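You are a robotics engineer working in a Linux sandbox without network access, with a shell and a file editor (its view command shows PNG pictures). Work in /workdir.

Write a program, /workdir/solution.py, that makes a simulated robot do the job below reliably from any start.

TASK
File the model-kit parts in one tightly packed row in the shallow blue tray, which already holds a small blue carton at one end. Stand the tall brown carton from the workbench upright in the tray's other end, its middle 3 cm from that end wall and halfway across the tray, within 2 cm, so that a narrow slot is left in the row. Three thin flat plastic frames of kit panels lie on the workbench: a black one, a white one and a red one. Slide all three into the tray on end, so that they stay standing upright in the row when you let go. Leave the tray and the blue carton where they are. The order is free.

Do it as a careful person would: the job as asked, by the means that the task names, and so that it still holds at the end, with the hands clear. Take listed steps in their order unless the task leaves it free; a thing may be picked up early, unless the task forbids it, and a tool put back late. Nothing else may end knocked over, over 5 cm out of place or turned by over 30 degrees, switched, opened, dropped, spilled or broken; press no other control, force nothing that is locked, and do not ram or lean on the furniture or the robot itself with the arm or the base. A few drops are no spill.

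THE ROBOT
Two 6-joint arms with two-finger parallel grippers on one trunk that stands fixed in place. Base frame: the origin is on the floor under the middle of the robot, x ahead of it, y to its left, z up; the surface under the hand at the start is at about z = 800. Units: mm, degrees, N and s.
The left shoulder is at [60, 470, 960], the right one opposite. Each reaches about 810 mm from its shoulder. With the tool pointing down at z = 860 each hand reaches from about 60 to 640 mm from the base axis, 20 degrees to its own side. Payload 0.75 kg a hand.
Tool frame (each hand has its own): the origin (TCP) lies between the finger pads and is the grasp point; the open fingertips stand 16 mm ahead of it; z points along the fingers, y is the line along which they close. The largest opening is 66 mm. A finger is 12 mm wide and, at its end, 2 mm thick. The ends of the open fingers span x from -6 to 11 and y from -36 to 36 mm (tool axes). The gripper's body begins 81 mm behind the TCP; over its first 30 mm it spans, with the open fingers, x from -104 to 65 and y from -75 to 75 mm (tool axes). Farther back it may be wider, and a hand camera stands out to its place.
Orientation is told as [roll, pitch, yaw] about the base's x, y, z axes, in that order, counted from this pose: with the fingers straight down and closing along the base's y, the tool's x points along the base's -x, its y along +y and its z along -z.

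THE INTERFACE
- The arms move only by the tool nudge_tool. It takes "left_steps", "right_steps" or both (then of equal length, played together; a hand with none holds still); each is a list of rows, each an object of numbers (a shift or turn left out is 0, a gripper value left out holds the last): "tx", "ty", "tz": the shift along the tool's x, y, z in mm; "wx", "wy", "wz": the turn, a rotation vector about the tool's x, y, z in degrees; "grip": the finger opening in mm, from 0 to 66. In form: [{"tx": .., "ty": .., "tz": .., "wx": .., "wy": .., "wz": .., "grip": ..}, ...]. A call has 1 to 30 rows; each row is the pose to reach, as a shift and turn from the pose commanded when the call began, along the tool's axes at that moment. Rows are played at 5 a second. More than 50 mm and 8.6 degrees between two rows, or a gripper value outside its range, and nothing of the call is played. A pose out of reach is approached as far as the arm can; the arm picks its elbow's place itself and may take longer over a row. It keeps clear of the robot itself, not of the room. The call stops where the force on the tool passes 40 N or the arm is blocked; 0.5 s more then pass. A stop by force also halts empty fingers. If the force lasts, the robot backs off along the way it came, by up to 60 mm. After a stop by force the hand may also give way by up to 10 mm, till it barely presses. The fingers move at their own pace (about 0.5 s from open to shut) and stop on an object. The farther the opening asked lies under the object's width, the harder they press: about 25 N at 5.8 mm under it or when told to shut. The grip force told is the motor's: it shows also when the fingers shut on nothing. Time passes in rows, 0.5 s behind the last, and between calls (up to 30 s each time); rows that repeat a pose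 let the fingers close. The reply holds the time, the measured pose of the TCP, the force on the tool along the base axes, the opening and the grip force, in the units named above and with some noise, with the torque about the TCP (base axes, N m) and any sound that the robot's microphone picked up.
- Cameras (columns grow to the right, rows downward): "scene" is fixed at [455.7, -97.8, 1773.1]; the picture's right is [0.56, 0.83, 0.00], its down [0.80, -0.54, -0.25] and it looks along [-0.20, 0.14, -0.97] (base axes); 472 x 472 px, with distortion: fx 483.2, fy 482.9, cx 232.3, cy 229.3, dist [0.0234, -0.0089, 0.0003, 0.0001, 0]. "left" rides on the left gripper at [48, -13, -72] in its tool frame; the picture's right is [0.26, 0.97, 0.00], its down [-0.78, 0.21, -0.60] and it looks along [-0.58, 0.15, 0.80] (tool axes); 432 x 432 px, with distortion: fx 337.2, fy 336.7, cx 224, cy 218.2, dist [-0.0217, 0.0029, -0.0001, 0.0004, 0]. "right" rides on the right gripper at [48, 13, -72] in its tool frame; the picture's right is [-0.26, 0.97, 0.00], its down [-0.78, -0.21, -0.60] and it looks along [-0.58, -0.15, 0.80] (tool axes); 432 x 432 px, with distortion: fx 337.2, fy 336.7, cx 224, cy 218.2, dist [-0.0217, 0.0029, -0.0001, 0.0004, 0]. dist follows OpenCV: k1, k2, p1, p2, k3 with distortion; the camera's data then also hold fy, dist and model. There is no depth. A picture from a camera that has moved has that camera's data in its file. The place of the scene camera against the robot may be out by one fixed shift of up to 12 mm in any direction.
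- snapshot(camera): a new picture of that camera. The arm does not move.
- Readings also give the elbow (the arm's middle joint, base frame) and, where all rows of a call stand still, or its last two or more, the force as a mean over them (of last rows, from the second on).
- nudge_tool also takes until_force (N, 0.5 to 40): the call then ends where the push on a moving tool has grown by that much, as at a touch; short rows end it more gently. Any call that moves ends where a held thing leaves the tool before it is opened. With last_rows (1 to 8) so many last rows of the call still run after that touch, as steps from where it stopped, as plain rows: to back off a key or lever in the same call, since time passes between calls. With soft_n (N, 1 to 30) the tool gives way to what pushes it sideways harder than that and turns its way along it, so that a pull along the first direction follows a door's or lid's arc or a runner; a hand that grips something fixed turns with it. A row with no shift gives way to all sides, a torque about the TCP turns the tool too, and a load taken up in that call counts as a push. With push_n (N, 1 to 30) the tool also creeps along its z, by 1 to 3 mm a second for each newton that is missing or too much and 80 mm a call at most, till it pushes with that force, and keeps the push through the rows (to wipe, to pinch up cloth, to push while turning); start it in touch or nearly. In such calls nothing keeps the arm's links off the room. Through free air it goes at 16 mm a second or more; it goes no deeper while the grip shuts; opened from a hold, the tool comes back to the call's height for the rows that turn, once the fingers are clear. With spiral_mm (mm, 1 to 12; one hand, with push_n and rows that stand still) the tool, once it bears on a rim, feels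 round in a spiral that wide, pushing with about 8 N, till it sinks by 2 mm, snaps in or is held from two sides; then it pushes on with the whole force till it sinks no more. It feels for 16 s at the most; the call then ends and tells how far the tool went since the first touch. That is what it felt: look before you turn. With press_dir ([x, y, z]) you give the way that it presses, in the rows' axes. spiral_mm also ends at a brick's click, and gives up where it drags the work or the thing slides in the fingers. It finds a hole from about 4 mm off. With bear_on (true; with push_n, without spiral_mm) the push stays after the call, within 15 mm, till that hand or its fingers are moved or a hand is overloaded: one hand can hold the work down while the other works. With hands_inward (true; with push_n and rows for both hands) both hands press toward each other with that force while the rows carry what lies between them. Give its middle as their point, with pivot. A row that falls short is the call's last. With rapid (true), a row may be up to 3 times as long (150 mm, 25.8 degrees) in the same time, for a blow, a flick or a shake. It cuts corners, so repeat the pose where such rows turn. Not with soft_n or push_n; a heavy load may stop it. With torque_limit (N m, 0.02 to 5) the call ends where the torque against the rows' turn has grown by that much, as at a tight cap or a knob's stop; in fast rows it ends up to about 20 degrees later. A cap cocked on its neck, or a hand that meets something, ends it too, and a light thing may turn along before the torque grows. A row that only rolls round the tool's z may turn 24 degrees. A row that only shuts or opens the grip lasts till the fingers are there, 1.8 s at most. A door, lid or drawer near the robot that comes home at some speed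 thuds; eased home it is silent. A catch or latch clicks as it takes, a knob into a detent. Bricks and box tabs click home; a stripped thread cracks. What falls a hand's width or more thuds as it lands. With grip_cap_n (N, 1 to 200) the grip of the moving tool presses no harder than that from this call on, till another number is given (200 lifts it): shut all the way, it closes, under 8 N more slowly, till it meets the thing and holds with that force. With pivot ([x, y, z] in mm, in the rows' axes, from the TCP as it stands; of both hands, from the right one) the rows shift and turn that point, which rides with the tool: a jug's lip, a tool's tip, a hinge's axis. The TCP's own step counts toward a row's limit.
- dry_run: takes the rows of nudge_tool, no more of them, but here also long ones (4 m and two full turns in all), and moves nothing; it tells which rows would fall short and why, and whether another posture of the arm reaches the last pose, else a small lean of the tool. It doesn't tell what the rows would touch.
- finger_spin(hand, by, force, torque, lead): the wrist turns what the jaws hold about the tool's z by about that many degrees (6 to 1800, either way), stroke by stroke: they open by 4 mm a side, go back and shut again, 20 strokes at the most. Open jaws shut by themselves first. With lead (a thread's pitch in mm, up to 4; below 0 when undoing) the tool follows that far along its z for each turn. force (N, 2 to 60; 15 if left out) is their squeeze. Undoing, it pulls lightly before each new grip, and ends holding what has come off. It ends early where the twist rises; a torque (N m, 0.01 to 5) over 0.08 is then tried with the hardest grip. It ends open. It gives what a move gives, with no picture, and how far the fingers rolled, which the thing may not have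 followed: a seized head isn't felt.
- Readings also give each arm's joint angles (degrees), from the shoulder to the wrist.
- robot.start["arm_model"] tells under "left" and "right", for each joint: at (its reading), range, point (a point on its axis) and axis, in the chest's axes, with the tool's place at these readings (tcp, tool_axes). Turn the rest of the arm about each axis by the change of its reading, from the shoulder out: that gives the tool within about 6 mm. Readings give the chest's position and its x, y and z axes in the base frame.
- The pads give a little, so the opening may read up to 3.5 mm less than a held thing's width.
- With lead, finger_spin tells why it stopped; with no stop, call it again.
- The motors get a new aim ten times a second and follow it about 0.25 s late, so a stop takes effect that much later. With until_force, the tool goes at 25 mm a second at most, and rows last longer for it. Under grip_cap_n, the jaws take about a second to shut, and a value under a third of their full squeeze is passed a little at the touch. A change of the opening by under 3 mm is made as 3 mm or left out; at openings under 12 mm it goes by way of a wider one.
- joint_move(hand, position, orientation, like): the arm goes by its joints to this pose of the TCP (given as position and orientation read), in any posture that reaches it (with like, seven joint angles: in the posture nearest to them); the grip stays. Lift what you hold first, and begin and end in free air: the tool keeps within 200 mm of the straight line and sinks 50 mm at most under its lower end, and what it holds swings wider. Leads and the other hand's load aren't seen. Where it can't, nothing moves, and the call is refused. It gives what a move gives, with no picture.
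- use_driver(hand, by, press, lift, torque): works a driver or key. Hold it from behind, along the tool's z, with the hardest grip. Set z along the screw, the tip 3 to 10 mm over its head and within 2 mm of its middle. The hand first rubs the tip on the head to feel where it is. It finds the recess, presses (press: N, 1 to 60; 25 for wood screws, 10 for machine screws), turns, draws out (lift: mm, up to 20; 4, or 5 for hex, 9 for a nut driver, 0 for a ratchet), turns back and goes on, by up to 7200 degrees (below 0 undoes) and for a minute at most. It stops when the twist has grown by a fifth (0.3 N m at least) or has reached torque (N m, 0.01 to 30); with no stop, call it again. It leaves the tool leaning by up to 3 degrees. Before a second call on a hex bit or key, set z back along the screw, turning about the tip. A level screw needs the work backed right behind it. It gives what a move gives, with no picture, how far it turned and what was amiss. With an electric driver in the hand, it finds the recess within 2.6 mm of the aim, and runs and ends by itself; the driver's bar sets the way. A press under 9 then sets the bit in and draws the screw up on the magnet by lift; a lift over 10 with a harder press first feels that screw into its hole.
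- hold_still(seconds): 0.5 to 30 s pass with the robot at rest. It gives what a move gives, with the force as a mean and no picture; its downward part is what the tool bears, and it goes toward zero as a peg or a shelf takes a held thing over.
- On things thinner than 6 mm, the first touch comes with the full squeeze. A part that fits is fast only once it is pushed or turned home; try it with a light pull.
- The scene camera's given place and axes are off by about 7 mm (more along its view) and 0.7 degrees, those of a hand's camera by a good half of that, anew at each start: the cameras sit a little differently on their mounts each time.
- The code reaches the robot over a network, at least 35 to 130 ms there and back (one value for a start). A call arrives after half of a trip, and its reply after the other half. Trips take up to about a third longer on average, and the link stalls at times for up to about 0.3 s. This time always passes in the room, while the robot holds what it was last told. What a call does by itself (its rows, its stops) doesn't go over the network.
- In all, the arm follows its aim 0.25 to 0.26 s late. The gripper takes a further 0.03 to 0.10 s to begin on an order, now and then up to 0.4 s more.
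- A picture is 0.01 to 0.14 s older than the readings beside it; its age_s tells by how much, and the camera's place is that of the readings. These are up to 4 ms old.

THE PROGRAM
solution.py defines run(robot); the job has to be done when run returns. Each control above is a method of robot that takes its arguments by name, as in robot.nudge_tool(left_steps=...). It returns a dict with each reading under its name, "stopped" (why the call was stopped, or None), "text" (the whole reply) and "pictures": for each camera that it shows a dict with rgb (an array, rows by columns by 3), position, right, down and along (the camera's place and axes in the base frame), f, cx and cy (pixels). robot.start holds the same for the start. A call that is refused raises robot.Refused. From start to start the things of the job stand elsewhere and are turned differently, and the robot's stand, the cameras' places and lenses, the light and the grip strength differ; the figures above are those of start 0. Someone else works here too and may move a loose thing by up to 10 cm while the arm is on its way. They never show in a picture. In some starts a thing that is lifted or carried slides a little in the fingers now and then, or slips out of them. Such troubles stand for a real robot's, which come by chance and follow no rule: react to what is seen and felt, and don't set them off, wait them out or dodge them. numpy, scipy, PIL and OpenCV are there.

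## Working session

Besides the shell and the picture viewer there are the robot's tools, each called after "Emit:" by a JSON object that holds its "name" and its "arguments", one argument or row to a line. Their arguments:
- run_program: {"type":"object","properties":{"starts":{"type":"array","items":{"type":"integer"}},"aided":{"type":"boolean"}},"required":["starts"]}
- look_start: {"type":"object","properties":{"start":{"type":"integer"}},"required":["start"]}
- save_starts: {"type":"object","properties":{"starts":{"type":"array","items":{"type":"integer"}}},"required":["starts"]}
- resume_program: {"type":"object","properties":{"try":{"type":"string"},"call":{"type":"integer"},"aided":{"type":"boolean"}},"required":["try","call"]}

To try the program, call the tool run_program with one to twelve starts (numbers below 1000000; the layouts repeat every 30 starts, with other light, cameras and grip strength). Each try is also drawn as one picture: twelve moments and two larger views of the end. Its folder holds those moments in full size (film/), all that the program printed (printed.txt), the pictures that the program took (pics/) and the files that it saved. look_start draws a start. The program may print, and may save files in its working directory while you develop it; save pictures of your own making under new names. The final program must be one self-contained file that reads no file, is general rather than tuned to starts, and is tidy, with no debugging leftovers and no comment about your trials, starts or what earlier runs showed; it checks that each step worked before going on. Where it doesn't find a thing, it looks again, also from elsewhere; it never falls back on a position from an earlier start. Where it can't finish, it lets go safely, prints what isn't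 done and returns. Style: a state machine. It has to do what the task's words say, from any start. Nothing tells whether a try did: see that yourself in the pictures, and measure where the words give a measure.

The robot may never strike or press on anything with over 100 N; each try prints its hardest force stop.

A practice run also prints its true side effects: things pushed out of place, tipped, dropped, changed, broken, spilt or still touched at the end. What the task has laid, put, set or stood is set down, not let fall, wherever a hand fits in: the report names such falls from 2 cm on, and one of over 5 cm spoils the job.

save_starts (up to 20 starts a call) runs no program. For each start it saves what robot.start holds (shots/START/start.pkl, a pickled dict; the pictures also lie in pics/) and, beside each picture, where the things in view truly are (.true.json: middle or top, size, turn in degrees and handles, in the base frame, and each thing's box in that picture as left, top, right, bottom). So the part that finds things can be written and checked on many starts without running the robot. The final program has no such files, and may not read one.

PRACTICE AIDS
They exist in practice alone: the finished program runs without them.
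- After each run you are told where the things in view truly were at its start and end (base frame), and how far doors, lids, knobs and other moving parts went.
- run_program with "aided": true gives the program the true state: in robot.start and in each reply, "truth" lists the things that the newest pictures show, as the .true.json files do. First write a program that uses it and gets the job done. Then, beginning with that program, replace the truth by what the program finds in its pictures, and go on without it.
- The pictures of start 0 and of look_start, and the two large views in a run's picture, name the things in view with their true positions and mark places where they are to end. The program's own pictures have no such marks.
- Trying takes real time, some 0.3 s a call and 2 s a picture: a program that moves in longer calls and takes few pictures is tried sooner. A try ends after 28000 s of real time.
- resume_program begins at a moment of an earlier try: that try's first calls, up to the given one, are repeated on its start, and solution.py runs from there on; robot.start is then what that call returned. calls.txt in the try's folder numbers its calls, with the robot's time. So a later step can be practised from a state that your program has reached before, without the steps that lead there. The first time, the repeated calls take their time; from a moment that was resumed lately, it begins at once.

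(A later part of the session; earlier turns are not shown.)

```bash
cd /workdir && cat src/e_job.py | head -420
```

```text
# ---------------------------------------------------------------- the job

MOST_TROUBLES = 12
MOST_PICKS = 22
MOST_CATCHES = 5
FRAME_PITCH = 3.0
GRIP_WIDTH = {"brown": 50.0, **dict.fromkeys(FRAMES, 55.0)}
GRIP_FORCE = {"brown": 15, **dict.fromkeys(FRAMES, 10)}
COLOUR = {**{name: name for name in SHAPES}, "tray": "blue"}
BLUE_HEIGHT = 74.0
SIGHTING_SPREAD = (2, 2, 1.5, 0.4, 0.4, 0.7)


def levelled(view, T, height):
    """The pose slid along the line of sight to its known height, and set level."""
    eye = view.T[:3, 3]
    return shift(*eye + (T[:3, 3] - eye) * (height - eye[2]) / (T[2, 3] - eye[2])) @ turn(z=yaw_of(T))


def lean_of(T):
    return np.degrees(np.arccos(np.clip(T[2, 2], -1, 1)))


def blue_end_first(view, tray):
    """The tray's pose, turned so that the blue carton is where the picture shows its lit top."""
    top = [(x, y - 30, BLUE_HEIGHT) for x in (-12, 0, 12) for y in (-15, 0, 15)]
    lit = view.channels[..., 0] * view.colours["blue"]
    return max(both_ways(tray), key=lambda T: view.at(lit, view.project(apply(T, top))).mean())


def blue_edge(view, tray):
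    """How far along the row the blue carton's top is seen to reach, and how far that edge is turned."""
    x, y = np.meshgrid(np.arange(-18, 18.1), np.arange(-12, 8, 0.1), indexing="ij")
    pixel = np.float32(view.project(apply(tray, np.dstack([x, y, 0 * x + BLUE_HEIGHT]))))
    blue = cv2.blur(cv2.remap(view.channels[..., 2], pixel, None, cv2.INTER_LINEAR), (1, 5))
    on_top = np.cumprod(blue > 0.35 * blue[:, :30].mean(1, keepdims=True), 1)
    slope, reach = np.polyfit(x[:, 0], y[0, 0] + 0.1 * on_top.sum(1), 1)
    return reach, np.degrees(slope)


class Job:
    """The state machine: each state is a method that returns the next state, or raises Trouble."""

    def __init__(self, robot):
        self.robot = robot
        self.arms = [Arm(robot, hand) for hand in HANDS]
        self.filer = self.helper = None
        self.where = {}         # poses of the things seen, in the base frame
        self.row = {}           # poses of the things that stand in the tray, in the tray's frame
        self.doubted = {name: [] for name in SHAPES}        # places where a close look did not show the thing
        self.scene, self.scene_error = None, np.zeros(3)
        self.step, self.hold, self.catches = None, None, 0
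        self.state, self.troubles, self.picks = State.SURVEY, Counter(), Counter()

    def run(self):
        while self.state is not State.FINISH:
            try:
                note('STATE', self.state.name)
                self.state = getattr(self, self.state.name.lower())()
            except (Trouble, self.robot.Refused) as trouble:
                print(f"{self.state.name}: {trouble}")
                self.troubles[self.state] += 1
                self.state = State.RECOVER if sum(self.troubles.values()) < MOST_TROUBLES + 3 else State.FINISH
        self.finish()

    # ---- states

    def survey(self):
        """Park the arms and find the things in the scene camera's picture."""
        self.step = None
        for arm in self.arms:
            self.park(arm)
        view = self.scene = View(self.robot.snapshot(camera="scene")["pictures"]["scene"])
        view.T = shift(*-self.scene_error) @ view.T
        before, self.where = self.where, {}
        if self.filer and "tray" in before:
            fit = view.locate(TRAY, "blue", before["tray"], (5, 5, 2), 0.7, solids(before, "tray"))
            if fit.merit > 0.6:
                seen = levelled(view, fit.T, BENCH)
                self.set_tray(seen if fit.good and apart(seen, before["tray"])[0] > 6 else before["tray"])
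        self.find_missing(view, 0.7)
        return self.after_looking()

    def search(self):
        """Look over the bench with the hand cameras for what the scene camera does not show."""
        for arm in self.arms:
            for x, y in ((280, 360), (280, 120), (480, 100), (480, 330)):
                missing = [name for name in SHAPES if name not in self.where]
                if missing:
                    spot = {missing[-1]: lying(x, np.sign(arm.shoulder[1]) * y, 0)}
                    self.travel(arm, viewpoint(arm, missing[-1], {**self.where, **spot}, 340))
                    self.find_missing(arm.look(), 0.7 if self.filer else 2.5)
            self.park(arm)
        if "tray" not in self.where or self.filer and not self.next_step():
            raise Trouble("found nothing more that can be picked up")
        return self.after_looking()

    def after_looking(self):
        if "tray" not in self.where:
            return State.SEARCH
        return State.PLAN if self.filer else State.INSPECT

    def inspect(self):
        """Look at the tray from close by with each hand. The one on the blue carton's side will file the frames."""
        for arm in self.arms:
            self.travel(arm, viewpoint(arm, "tray", self.where, 240))
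            view = arm.look()
            fit, self.where["tray"] = max(((view.locate(TRAY, "blue", T, 14, 3, solids(self.where, "tray")), T)
                                           for T in both_ways(self.where["tray"])), key=lambda pair: pair[0])
            if not fit.good or fit.merit < 0.95:
                self.doubted["tray"].append(self.where["tray"])
                raise Trouble(f"the {arm.hand} camera does not show the tray where it seemed to be")
            arm.correct(self.where["tray"] @ inv(fit.T) @ arm.tool)
            note(rotvec(arm.lean), arm.offset)
            arm.calibrate(SIGHTING_SPREAD)
            self.park(arm)
        self.scene_error = np.mean([arm.errors[9:] for arm in self.arms], 0) * (1.3, 1.3, 0)
        for arm in self.arms:
            arm.shift_sightings(-self.scene_error)
        self.filer, self.helper = sorted(self.arms, key=lambda arm: arm.shoulder @ self.where["tray"][:3, 1])
        self.where = {name: shift(*-self.scene_error) @ T for name, T in self.where.items()}
        note(self.where["tray"][:2, 3])
        return State.SURVEY

    def plan(self):
        """Choose the next pick and place."""
        if len(self.row) > len(FRAMES) or sum(self.picks.values()) >= MOST_PICKS:
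            return State.FINISH
        step = self.step = self.next_step()
        if step: note('step', step.name, step.arm.hand, step.then.name, step.rating, round(np.degrees(np.arcsin(step.grasp[0, 2]))), None if step.target is None else six(step.target)[[0, 1, 5]].astype(int))
        return State.APPROACH if step else State.SEARCH

    def approach(self):
        """Bring the open fingers just over the thing, under the hand camera's guidance."""
        step, arm, name = self.step, self.step.arm, self.step.name
        self.picks[name, step.then] += 1
        if step.then is State.STAND_CARTON:
            self.watch_tray()
        self.travel(arm, viewpoint(arm, name, self.where, 180, step.source @ step.grasp))
        self.doubted[name].append(self.where[name])
        self.sight(arm, arm.look(), name, 6, 1.5)
        self.doubted[name].clear()
        arm.calibrate(SIGHTING_SPREAD)
        self.travel(arm, step.source @ shift(z=45 if name == "brown" else 28) @ step.grasp)
        hover = step.source @ shift(z=26 if name == "brown" else 9)
        for leeway in (1, 1, 1.2, 1.5, 2, 2):
            self.sight(arm, arm.look(), name, 4, 1)
            miss = difference(np.eye(4), inv(hover) @ arm.tool @ inv(step.grasp))
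            note('miss', miss)
            if np.all(np.abs(miss) < np.multiply(leeway, (2.5, 1.5, 4, 0.8, 2, 1.5))):
                return State.GRASP
            arm.settle(hover, inv(step.grasp), (1.5, 1.0, 3.0))
        raise Trouble(f"the {arm.hand} hand does not come to rest over the {name} one")

    def grasp(self):
        """Grip the thing and lift it."""
        step, arm, name = self.step, self.step.arm, self.step.name
        if name == "brown":
            arm.line(step.source @ step.grasp)
        else:
            self.touch_bench()
        arm.grip(0, GRIP_FORCE[name])
        self.hold = inv(arm.tool) @ step.source
        for upward in (0.55, 0.8, 1.0):
            if arm.gap > GRIP_WIDTH[name] + 1:      # the fingertips drag on the bench
                arm.relax(upward)
                arm.grip(0, GRIP_FORCE[name])
        self.check_grip()
        del self.where[name]
        arm.line(shift(z=35 if name == "brown" else 25) @ arm.tool)
        self.check_hold()
        return step.then

    def lay_down(self):
        """Carry the thing to its spot on the bench and set it down."""
        arm, target = self.step.arm, self.step.target
        self.travel(arm, shift(z=28) @ target @ inv(self.hold))
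        self.check_grip()
        arm.line(shift(z=8) @ target @ inv(self.hold))
        arm.touch_down(25)
        note('down', six(inv(target) @ arm.tool @ self.hold), arm.force)
        self.let_go(OPEN)
        arm.line(shift(z=40) @ arm.tool)
        return State.SURVEY

    def stand_carton(self):
        """Lower the carton into the tray's free end, against the end wall, while the other hand watches."""
        arm = self.step.arm
        home = inv(self.where["tray"]) @ self.step.target

        def place(y, z):
            return self.where["tray"] @ shift(0, y, z) @ home
        self.travel(arm, place(6, 42) @ inv(self.hold))
        for z in (33, 28):
            self.watch_carton(arm.tool @ self.hold)
            arm.settle(place(-5.5, z), self.hold, (1.2, 1.5, 3))
        self.watch_carton(arm.tool @ self.hold)
        if not arm.sink((arm.tool @ self.hold - place(0, 13))[2, 3]):
            raise Trouble("the brown carton is held up on the tray's rim")
        self.watch_carton(arm.tool @ self.hold)
        for attempt in range(3):
            if attempt:
                arm.line(place(-3, 11) @ inv(self.hold), mm=3)
            arm.line(place(1.5, 7) @ inv(self.hold), place(3.5, -3) @ inv(self.hold), mm=2)
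            if self.watch_carton(arm.tool @ self.hold)[1, 3] > home[1, 3] - 1:
                break
        arm.touch_down(10)
        return State.RELEASE_CARTON

    def release_carton(self):
        """Let go of the carton and see that it stands where it should."""
        arm = self.step.arm
        self.let_go(60)
        arm.line(shift(z=45) @ arm.tool)
        arm.grip(OPEN)
        self.where["brown"] = self.where["tray"] @ CARTON_PLACE
        self.park(arm)
        carton = self.watch_carton(self.where["brown"])
        if lean_of(carton) > 3 or carton[1, 3] < CARTON_PLACE[1, 3] - 2.5:
            raise Trouble("the brown carton does not stand against the tray's end wall")
        self.row["brown"] = carton
        return State.SURVEY

    def offer_frame(self):
        """Hang the frame upright over the blue carton."""
        self.travel(self.step.arm, self.tool_for(-16, 118))
        self.watch_foot(4)
        self.step.arm.line(self.tool_for(-12, 84))
        self.watch_foot(1.5)
        self.catches = 0
        return State.AIM_FRAME

    def aim_frame(self):
        """Sweep the frame over the slot, which pushes leaning frames upright."""
        arm, width = self.step.arm, self.slot_width()
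        aim = entry = 0.4 * width + 1.2
        for _ in range(6):
            arm.settle(self.in_slot(aim, 83), self.hold @ FOOT, (1.5, 1, 2))
            arm.sink(max(self.foot()[2] - 78.5, 2))
            edge_seen = self.watch_foot(1.5, by_edge=True)
            x, y, _ = self.foot()
            if edge_seen and abs(x) < 2.5 and 1.5 + 0.16 * width < y < width - 0.7:
                return State.SLIDE_FRAME
            aim += 0.5 * (entry - y) if edge_seen else 1.5
        raise Trouble(f"the {self.step.name} frame does not come to rest over the slot")

    def slide_frame(self):
        """Slide the frame down near the blue carton, clear of the other frames' bars, and close it up to the row."""
        arm, width = self.step.arm, self.slot_width()
        free = arm.sink(self.foot()[2] - 71)
        while self.catches <= MOST_CATCHES:
            if not free:
                self.catches += 1
                note('CATCH', self.foot())
                arm.line(shift(z=4) @ arm.tool, mm=2)
            self.watch_foot(1, by_edge=True)
            _, y, z = self.foot()
            if z > BLUE_HEIGHT - 1 or y < 0:
                self.catches += free
                return State.AIM_FRAME
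            if z < 13:
                arm.line(self.tool_for(width - 1.8, 5.5, lean=1.5), mm=2)
                arm.sink(max(self.foot()[2] - 4, 0))
                return State.RELEASE_FRAME
            path = max(0.25 * width + 1.4 - 0.4 * self.catches, 1.8)
            if not free:
                arm.settle(self.in_slot(path, min(z, 70)), self.hold @ FOOT, (1.5, 0.8, 3))
            free = arm.lower(self.tool_for(path, 66 if z > 69 else max(z - 20, 9)))
        raise Trouble(f"the {self.step.name} frame is held up on its way down")

    def release_frame(self):
        """Let go of the frame, draw the fingers back, and see that it stands in the slot."""
        arm, name, tray = self.step.arm, self.step.name, self.where["tray"]
        x, y, _ = self.foot()
        self.let_go(59)
        arm.line(shift(*-8 * tray[:3, 1]) @ shift(z=3) @ arm.tool, mm=4)
        arm.grip(OPEN)
        arm.line(shift(*-22 * tray[:3, 1]) @ shift(z=34) @ arm.tool)
        view = arm.look()
        self.sight(arm, view, "tray", 2, 0.3)
        fit = max(view.locate(FRAME, name, self.in_slot(y, 4) @ shift(x) @ turn(x=lean) @ inv(FOOT), 1.5, 1,
                              [(TRAY, tray), (BROWN, self.where["brown"])]) for lean in (0, 3, 6))
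        foot = inv(tray) @ fit.T @ FOOT
        note('filed', six(foot))
        if fit.edges < 0.55 or foot[2, 3] > 9 or lean_of(foot) > 12:
            raise Trouble(f"the {name} frame does not stand in the slot")
        self.row[name] = inv(tray) @ fit.T
        self.set_tray(tray)
        return State.SURVEY

    def recover(self):
        """Take what is still held back to where it came from, or else get the empty hand clear."""
        if self.hold is not None and self.gripping():
            arm = self.step.arm
            held = arm.tool @ self.hold
            lowest = apply(held, SHAPES[self.step.name].edges[:, 0])[:, 2].min()
            arm.line(shift(z=max(BENCH + (110 if lean_of(held) > 45 else 40) - lowest, 5)) @ arm.tool, mm=5)
            self.step.target = self.step.source
            return State.LAY_DOWN
        if self.hold is not None and self.step.then is State.OFFER_FRAME and norm(self.foot()[:2]) < 12:
            return State.RELEASE_FRAME      # it may have slid home by itself
        if self.step:
            self.step.arm.relax()
            self.let_go(OPEN)
            with suppress(Trouble):
                self.step.arm.line(shift(z=40) @ self.step.arm.tool)
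        hopeless = sum(self.troubles.values()) >= MOST_TROUBLES or self.troubles[State.SEARCH] > 1
        return State.FINISH if hopeless else State.SURVEY

    def finish(self):
        """Leave the hands empty and clear, and tell what is left undone."""
        if self.hold is not None:
            with suppress(Trouble, self.robot.Refused):
                self.step.arm.touch_down(self.step.arm.tool[2, 3] - BENCH)
            self.let_go(OPEN)
        for arm in self.arms:
            with suppress(Trouble, self.robot.Refused):
                self.park(arm)
        undone = [name for name in ("brown", *FRAMES) if name not in self.row]
        print("Not done. Missing from the row: " + ", ".join(undone) if undone else "The row is complete.")

    # ---- looking

    def set_tray(self, tray):
        self.where.update(tray=tray, **{name: tray @ T for name, T in self.row.items()})

    def find_missing(self, view, degrees):
        for name, height, rim in [*((name, BENCH + THICKNESS / 2, 1) for name in FRAMES),
                                  ("tray", BENCH, 25), ("brown", BENCH, 90)]:
            if name in self.where or name in self.row:
                continue
            fit = view.find(SHAPES[name], COLOUR[name], height, rim, degrees, solids(self.where), self.doubted[name])
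            if fit and name == "tray":
                fit = view.locate(TRAY, "blue", blue_end_first(view, fit.T), 2, degrees)
                self.set_tray(levelled(view, fit.T, height))
            if fit:
                view.ignore(apply(fit.T, SHAPES[name].edges[:, 0]), 7 if name == "tray" else 1)
                in_tray = name == "brown" and "tray" in self.where and apart(fit.T, self.where["tray"])[0] < 50
                self.where[name] = levelled(view, fit.T, height + in_tray * CARTON_PLACE[2, 3])
                note(name, six(self.where[name])[[0, 1, 5]].astype(int), fit.edges, float(fit.colour))

    def sight(self, arm, view, name, mm, degrees):
        """Find a resting thing in the hand camera's view, and correct the arm's pose by it."""
        others = solids(self.where, name)
        if self.hold is not None:
            others.append((SOLIDS[self.step.name], self.step.arm.tool @ self.hold))
        fit = view.locate(SHAPES[name], COLOUR[name], self.where[name], mm, degrees, others)
        distance, angle = apart(fit.T, self.where[name])
        if not fit.good or distance > 6 + 3 * mm or angle > 6:
            raise Trouble(f"the {arm.hand} camera does not show the {name} one where it was")
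        arm.correct(self.where[name] @ inv(fit.T) @ arm.tool)
        view.T = arm.tool @ arm.mount
        note(*((rotvec(arm.lean),) if np.max(mm) in (3, 5) else ()), arm.offset)
        return fit

    def watch_tray(self):
        """Point the filing hand's camera at the tray, from a place where nothing behind it muddles its rim."""
        arm, tray = self.filer, self.where["tray"]
        for back in (120, 95, 140, 110):
            self.travel(arm, tray @ shift(0, -back, 255) @ turn(z=-90) @ tilted(-62) @ shift(*-arm.mount[:3, 3]))
            if self.sight(arm, arm.look(), "tray", 8, 1.5).edges > 0.88:
                break
        arm.calibrate(SIGHTING_SPREAD)

    def watch_carton(self, guess):
        """The carton's pose in the tray's frame, as the watching hand's camera shows it."""
        view = self.filer.look()
        tray = view.locate(TRAY, "blue", self.where["tray"], (1.5, 1.5, 0.02), (0.02, 0.02, 1), [(BROWN, guess)])
        fit = view.locate(BROWN, "brown", guess, (4, 4, 0.2 if self.hold is None else 1.5), (0.15, 2, 2),
                          [(TRAY, tray.T)])
        if not tray.good or fit.merit < 0.65:
            raise Trouble("the brown carton is not to be seen over the tray")
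        self.set_tray(levelled(view, tray.T, BENCH))
        note('carton', six(inv(tray.T) @ fit.T), tray.T[:2, 3])
        if self.hold is not None:
            self.step.arm.correct(fit.T @ inv(self.hold))
        return inv(tray.T) @ fit.T

    def slot_width(self):
        return min(self.row["brown"][1, 3], CARTON_PLACE[1, 3]) - 25 - FRAME_PITCH * (len(self.row) - 1)

    def in_slot(self, y, z):
        """A pose for a frame's foot, y from the blue carton and in line with the last thing in the row."""
        x = np.clip([*self.row.values()][-1][0, 3], -4, 4)
        return self.where["tray"] @ shift(x, y, z) @ turn(z=wrap(yaw_of(self.row["brown"]), 180) / 2)

    def tool_for(self, y, z, lean=0.0):
        return self.in_slot(y, z) @ turn(x=lean) @ inv(self.hold @ FOOT)

    def foot(self):
        """Where the held frame's foot is: across the row, along it from the blue carton, and above the bench."""
        return (inv(self.in_slot(0, 0)) @ self.step.arm.tool @ self.hold @ FOOT)[:3, 3]

    def watch_foot(self, mm, by_edge=False):
        """Measure the foot against the tray, or finely against the blue carton's edge (False if it hides that)."""
        arm, tray = self.step.arm, self.where["tray"]
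        view = self.check_hold()
        self.sight(arm, view, "tray", mm, (0.03, 0.1, 0.5))
        if by_edge:
            edge, turned = blue_edge(view, tray)
            eye, sole = apply(inv(tray), view.T[:3, 3]), self.foot() - (0, THICKNESS / 2, 0)
            covered = sole[1] + max(sole[2] - BLUE_HEIGHT, 0) * (sole[1] - eye[1]) / (eye[2] - sole[2])
            note('edge', edge, turned, covered)
            if edge > covered - 0.8 or abs(edge) > 5:
                note('foot?', self.foot())
                return False
            arm.correct(shift(*-edge * tray[:3, 1]) @ arm.tool)
        note('foot', six(inv(self.in_slot(0, 0)) @ self.step.arm.tool @ self.hold @ FOOT))
        return True

    def gripping(self):
        return abs(self.step.arm.gap + 1 - GRIP_WIDTH[self.step.name]) < 3

    def check_grip(self):
        if not self.gripping():
            raise Trouble(f"the {self.step.name} one is not between the fingers")

    def check_hold(self):
        """Make sure the thing is still held, and see how a frame now sits in the fingers."""
        arm, name = self.step.arm, self.step.name
```

```bash
cd /workdir && sed -n 420,500p src/e_job.py; cat src/d_plan.py; cat src/x_log.py
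```

```text
        arm, name = self.step.arm, self.step.name
        self.check_grip()
        if name == "brown":
            return None
        view = arm.look()
        fit = view.locate(FRAME, name, arm.tool @ self.hold, 2, 2, [(TRAY, self.where["tray"])])
        note('hold', six(self.step.grasp @ inv(arm.tool) @ fit.T))
        if fit.edges < 0.55 or apart(arm.tool, fit.T @ self.step.grasp)[1] > 12:
            raise Trouble(f"the {name} frame sits badly in the fingers")
        self.hold = inv(arm.tool) @ fit.T
        return view

    # ---- planning

    def next_step(self):
        loose = [name for name in FRAMES if name in self.where and name not in self.row]
        if "brown" not in self.where:
            return None
        if "brown" not in self.row:
            return best(self.clearing_step(name) for name in loose) or best(carton_steps(self.helper, self.where))
        step = best(step for name in loose for step in filing_steps(self.filer, self.where, name))
        return step if step and step.rating > 0.45 else best([step, *(self.relay(name) for name in loose)])

    def relay(self, name):
        def is_bare(points):
            wood = self.scene.at(self.scene.colours["bench"], self.scene.project(points)) > 0.3
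            return np.mean(wood | (FRAME_SLAB.distance(apply(inv(self.where[name]), points)) < 8)) > 0.93
        step = relay_step(self.arms, self.filer, self.where, name, is_bare)
        return step and replace(step, rating=step.rating * 0.7 ** self.picks[name, State.LAY_DOWN])

    def clearing_step(self, name):
        """Moving a frame away first, if the brown carton in the tray would hem it in."""
        later = {**self.where, "brown": self.where["tray"] @ CARTON_PLACE}
        then = best([*lifting_steps(self.arms, later, name), *filing_steps(self.filer, later, name)])
        if then and then.rating > 0.5:
            return None
        now = self.relay(name)
        return now if best([then, now]) is now else None

    # ---- moving

    def go(self, arm, joints):
        if np.abs(joints - arm.joints).max() < 1:
            return
        points = GRIPPER
        if self.hold is not None and arm is self.step.arm:
            points = np.vstack([points, apply(self.hold, SOLIDS[self.step.name].edges[:, 0])])
        arm.follow(route(arm, joints, [*obstacles(self.where), (BENCH_TOP, np.eye(4))], points))

    def travel(self, arm, T):
        arm.correct()
        self.go(arm, arm.solve(T))

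    def park(self, arm):
        arm.correct()
        self.go(arm, arm.rest)

    def touch_bench(self):
        """Lower the open fingertips onto the bench beside the frame."""
        step, arm = self.step, self.step.arm
        for press, allowed in ((1.5, 1.0), (3.0, 1.5), (5.0, 2.0)):
            arm.line(step.source @ shift(z=-press) @ step.grasp, mm=5)
            self.sight(arm, arm.look(), step.name, 2, 1)
            height = (inv(step.source) @ arm.tool - step.grasp)[2, 3]
            note('touch', six(inv(step.source) @ arm.tool @ inv(step.grasp)), height)
            if height < allowed:
                return
        raise Trouble(f"the fingers do not get down beside the {step.name} frame")

    def let_go(self, opening):
        self.step.arm.grip(opening)
        self.hold = None


def run(robot):
    Job(robot).run()
# ---------------------------------------------------------------- planning

BENCH = 800.0
FRAMES = ("white", "red", "black")
THICKNESS = 2.6
SHAPES = {"tray": TRAY, "brown": BROWN, **dict.fromkeys(FRAMES, FRAME)}
SOLIDS = {**SHAPES, **dict.fromkeys(FRAMES, FRAME_SLAB)}
BENCH_TOP = Shape([((400, 0, BENCH - 50), (2000, 2000, 100))], 1000)
ROBOT_STAND = Shape([((0, 0, 785), (364, 1300, 100))], 1000)
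TOOLS_BEHIND_TRAY = Shape([((330, 85, 70), (400, 110, 140)), ((400, 0, 70), (400, 2000, 140))], 1000)
CARTON_PLACE = shift(0, 37, 4)
FOOT = shift(45) @ pose(np.array([[0.0, 0, -1], [1, 0, 0], [0, -1, 0]]))


def gripper_points():
    """Points on the open gripper and its cameras (tool frame)."""
    body = Shape([((0, 0, -95), (44, 150, 28)), ((-72, 0, -115), (80, 46, 68)),
                  ((54, 0, -80), (26, 50, 28)), ((0, 0, -160), (70, 80, 158))], 14)
    fingers = [(x, side * y, 16 - back) for back in (0, 2, 5, *range(10, 98, 7)) for side in (-1, 1)
               for x in np.linspace(-3 - 0.357 * back, 6.7 + 0.204 * back, 2 + back // 35)
               for y in (OPEN / 2, min(OPEN / 2 + 2.65 + 0.422 * back + 7 * (back > 42), 75))]
    return np.vstack([fingers, body.edges[:, 0], body.faces[:, 0]])


GRIPPER = gripper_points()


def pinch(tilt, x, z):
    """The tool in a thing's frame, with the fingertips at x and their lowest corner at z."""
    corners = apply(tilted(tilt), TIP_CORNERS)
    return shift(x - corners[:, 0].mean(), 0, z - corners[:, 2].min()) @ tilted(tilt)


def lying(x, y, yaw):
    return shift(x, y, BENCH + THICKNESS / 2) @ turn(z=yaw)


def both_ways(T):
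    return T, T @ turn(z=180)


def solids(where, but=None):
    return [(SOLIDS[name], T) for name, T in where.items() if name != but]


def obstacles(where, but=None):
    behind = [(TOOLS_BEHIND_TRAY, shift(*where["tray"][:3, 3]))] if "tray" in where else []
    return solids(where, but) + behind + [(ROBOT_STAND, np.eye(4))]


def clearance(points, bodies):
    return min(shape.distance(apply(inv(T), points)).min() for shape, T in bodies)


def rating(arm, tool, bodies, roomy=14.0):
    """From 0 for a pose that is only just reachable and free to 1 for one with room to spare."""
    ease = arm.ease(tool)
    return ease if ease <= 0 else min(ease, (clearance(apply(tool, GRIPPER), bodies) - 1) / roomy)


@dataclass
class Step:
    """One pick and place. `grasp` is the tool in the thing's frame, `then` the state that delivers the thing."""
    rating: float
    name: str
    arm: Arm
    source: np.ndarray
    grasp: np.ndarray
    then: State
    target: np.ndarray = None


def best(steps):
    return max((step for step in steps if step and step.rating > 0), key=lambda step: step.rating, default=None)


def carton_steps(arm, where):
    bodies = obstacles(where, "brown")
    for tilt, source, target in product(range(10, 75, 5), both_ways(where["brown"]),
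                                        both_ways(where["tray"] @ CARTON_PLACE)):
        grasp = pinch(tilt, 4, 73)
        worst = min(rating(arm, source @ grasp, bodies), arm.ease(target @ grasp))
        yield Step(worst * (1 - abs(tilt - 25) / 200), "brown", arm, source, grasp, State.STAND_CARTON, target)


def filing_steps(arm, where, name):
    """Slanted grasps near one end, from which the frame can be hung upright."""
    bodies = obstacles(where, name)
    for tilt, source in product((35, 30, 25, 20), both_ways(where[name])):
        grasp = pinch(tilt, -34, -THICKNESS / 2)
        yield Step(rating(arm, source @ grasp, bodies) * (1 - abs(tilt - 29) / 40),
                   name, arm, source, grasp, State.OFFER_FRAME)


def lifting_steps(arms, where, name):
    """Any grasps that lift a frame flat."""
    bodies = obstacles(where, name)
    for arm, tilt, x, source in product(arms, (-30, -15, 0, 15, 30), (-30, -10, 10), both_ways(where[name])):
        grasp = pinch(tilt, x, -THICKNESS / 2)
        yield Step(rating(arm, source @ grasp, bodies) * (1 - abs(tilt) / 200 - abs(x + 10) / 200),
                   name, arm, source, grasp, State.LAY_DOWN)


def relay_step(arms, filer, where, name, is_bare):
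    """Move a frame to a bare spot from which the filing hand can take it."""
    tray = where["tray"]
    now, later = obstacles(where, name), obstacles({**where, "brown": tray @ CARTON_PLACE}, name)
    lifts = sorted(lifting_steps(arms, where, name), key=lambda step: -step.rating)[:16]
    spots = [lying(tray[0, 3] + x, tray[1, 3] + y, yaw)
             for x, y, yaw in product(range(-145, 40, 15), range(-260, 261, 20), range(-120, 121, 15))]
    retake, chosen = pinch(30, -34, -THICKNESS / 2), None

    def nearness(spot):
        return 1 - apart(spot, where[name])[0] / 1200
    for spot in sorted(spots, key=nearness, reverse=True):
        needed = chosen.rating / nearness(spot) + 0.01 if chosen else 0
        outline = apply(spot, FRAME_SLAB.edges[:, 0])
        if min(lifts[0].rating, filer.ease(spot @ retake)) <= needed or not is_bare(outline):
            continue
        worth = min((clearance(outline, now) - 12) / 16, 1.6 * rating(filer, spot @ retake, later, 24) - 0.6)
        for lift in lifts:
            if min(worth, lift.rating) > needed:
                worst = min(worth, lift.rating, rating(lift.arm, spot @ lift.grasp, now, 24))
                chosen = best([chosen, replace(lift, rating=worst * nearness(spot), target=spot)])
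                needed = max(needed, worst)
    return chosen


def viewpoint(arm, name, where, nearest, like=None):
    """A tool pose from which the hand camera sees the whole thing; turned much like a given one, if any."""
    if like is None:
        x, y, _ = where[name][:3, 3] - arm.shoulder
        like = turn(z=np.degrees(np.arctan2(y, x))) @ tilted(0)
    shape, bodies = SOLIDS[name], obstacles(where)
    points, options = apply(where[name], shape.edges[:, 0]), []
    for lean, distance in product(range(-40, 41, 10), (nearest, nearest + 30)):
        attitude = pose(like @ turn(y=lean))
        sight = apply(attitude @ arm.mount, (0, -0.2 * distance, distance))
        tool = pose(attitude, apply(where[name], shape.centre) - sight)
        camera = tool @ arm.mount
        hidden = np.any([other.hides(apply(inv(T), camera[:3, 3]), apply(inv(T), points))
                         for other, T in solids(where, name)], 0).mean()
        options.append((rating(arm, tool, bodies, 45) - hidden - 0.5 * abs(camera[2, 2] + 0.75), tool))
    return max(options, key=lambda option: option[0])[1]


def route(arm, goal, bodies, points, margin=22.0):
    """The most direct joint path to the goal that keeps the points riding on the tool clear of the bodies."""
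    def room(q):
        return clearance(apply(arm.tool_at(q), points), bodies)
    share = np.linspace(0, 1, 31)
    direct = arm.joints + np.outer(share, goal - arm.joints)
    swing = 0.4 * np.abs(goal - arm.joints).max()
    needed = np.minimum(margin, np.minimum(room(arm.joints) + swing * share, room(goal) + swing * (1 - share)) - 1.5)
    bows = sorted(product((0, -6, 6, -14, 14), (0, -3, -6, -10, -16, -25), (0, -8, 8, -18, 18)), key=norm)
    for bow in bows:
        path = direct + np.outer(np.sin(np.pi * share), (*bow, 0, 0, 0))
        if (np.all((path > arm.limits[:, 0]) & (path < arm.limits[:, 1]))
                and all(room(q) >= least for q, least in zip(path, needed))):
            return path[1:]
    raise Trouble(f"the {arm.hand} arm has no free way")



# ---- development logging (not part of the final program)
import pickle, traceback, builtins
LOG = []
class Logged:
    def __init__(s, robot):
        s.robot = robot; s.start = robot.start; s.Refused = robot.Refused; s.n = 0
        LOG.append(('call', 'start', {}, robot.start, 0))
    def __getattr__(s, n):
        f = getattr(s.robot, n)
        def g(**k):
            r = f(**k); s.n += 1
            rr = dict(r)
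            if 'truth' in rr: rr['truth'] = [t for t in rr['truth'] if any(w in t['name'] for w in ('ballast', 'sprue', 'diodes', 'parts tray'))]
            LOG.append(('call', n, k, rr, s.n)); return r
        return g
JOB = []
_jinit = Job.__init__
def _jinit2(s, robot):
    JOB.append(s)
    if 'RESUME' not in globals(): return _jinit(s, robot)
    import zlib, base64
    d = pickle.loads(zlib.decompress(base64.b85decode(RESUME[1])))
    s.robot = robot; s.arms = [Arm.__new__(Arm) for _ in HANDS]
    for a, v in zip(s.arms, d.pop('arms')): a.__dict__.update(v, robot=robot)
    get = lambda h: h and s.arms[HANDS.index(h)]
    s.__dict__.update(d); s.filer, s.helper = get(d['filer']), get(d['helper'])
    if s.scene: s.scene = View(*s.scene)
    if s.step: s.step = Step(**{**s.step, 'arm': get(s.step['arm']), 'then': State[s.step['then']]})
    s.state = State[RESUME[0]]
Job.__init__ = _jinit2
def _dump(s):
    d = dict(s.__dict__); d.pop('robot'); d.pop('state'); d['troubles'] = Counter(); d['picks'] = Counter()
    d['arms'] = [{k: v for k, v in a.__dict__.items() if k != 'robot'} for a in s.arms]
    d.update(filer=s.filer and s.filer.hand, helper=s.helper and s.helper.hand, scene=None,
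             step=s.step and {**s.step.__dict__, 'arm': s.step.arm.hand, 'then': s.step.then.name})
    d = pickle.loads(pickle.dumps(d)); d['scene'] = s.scene and (s.scene.rec['picture'], s.scene.T)
    return d
def note(*a):
    if a and isinstance(a[0], str) and a[0] == 'STATE': LOG.append(('state', a[1], JOB[0].robot.n, _dump(JOB[0])))
    with np.printoptions(precision=1, suppress=True, linewidth=200):
        LOG.append(('note', ' '.join(('%.2f' % x) if isinstance(x, float) else str(x) for x in a)))
def six(T): return np.r_[T[:3, 3], rotvec(T)]
def _name(shape): return [k for k, v in globals().items() if v is shape][:1] or [[(m, 2 * h) for m, h in zip(shape.middle, shape.half)]]
_init, _locate, _mask = View.__init__, View.locate, View.mask_fingers
def _init2(s, picture, camera=None):
    _init(s, picture, camera); s.rec = dict(picture=picture, T=s.T, mask=None)
def _mask2(s, tool, gap):
    _mask(s, tool, gap); s.rec['mask'] = (inv(s.T) @ tool, gap)
def _locate2(s, shape, colour, guess, mm, degrees, others=(), **k):
    f = _locate(s, shape, colour, guess, mm, degrees, others, **k)
    LOG.append(('fit', s.rec, s.T, _name(shape)[0], colour, guess, mm, degrees, [(_name(a)[0], T) for a, T in others], f.T, f.edges, f.colour, f.spread))
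    return f
View.__init__, View.locate, View.mask_fingers = _init2, _locate2, _mask2
def print(*a): note(*a); builtins.print(*a)
_run = run
def run(robot):
    try: _run(Logged(robot))
    except Exception: print(traceback.format_exc()[-700:])
    finally: pickle.dump(LOG, open('log.pkl', 'wb'))
```

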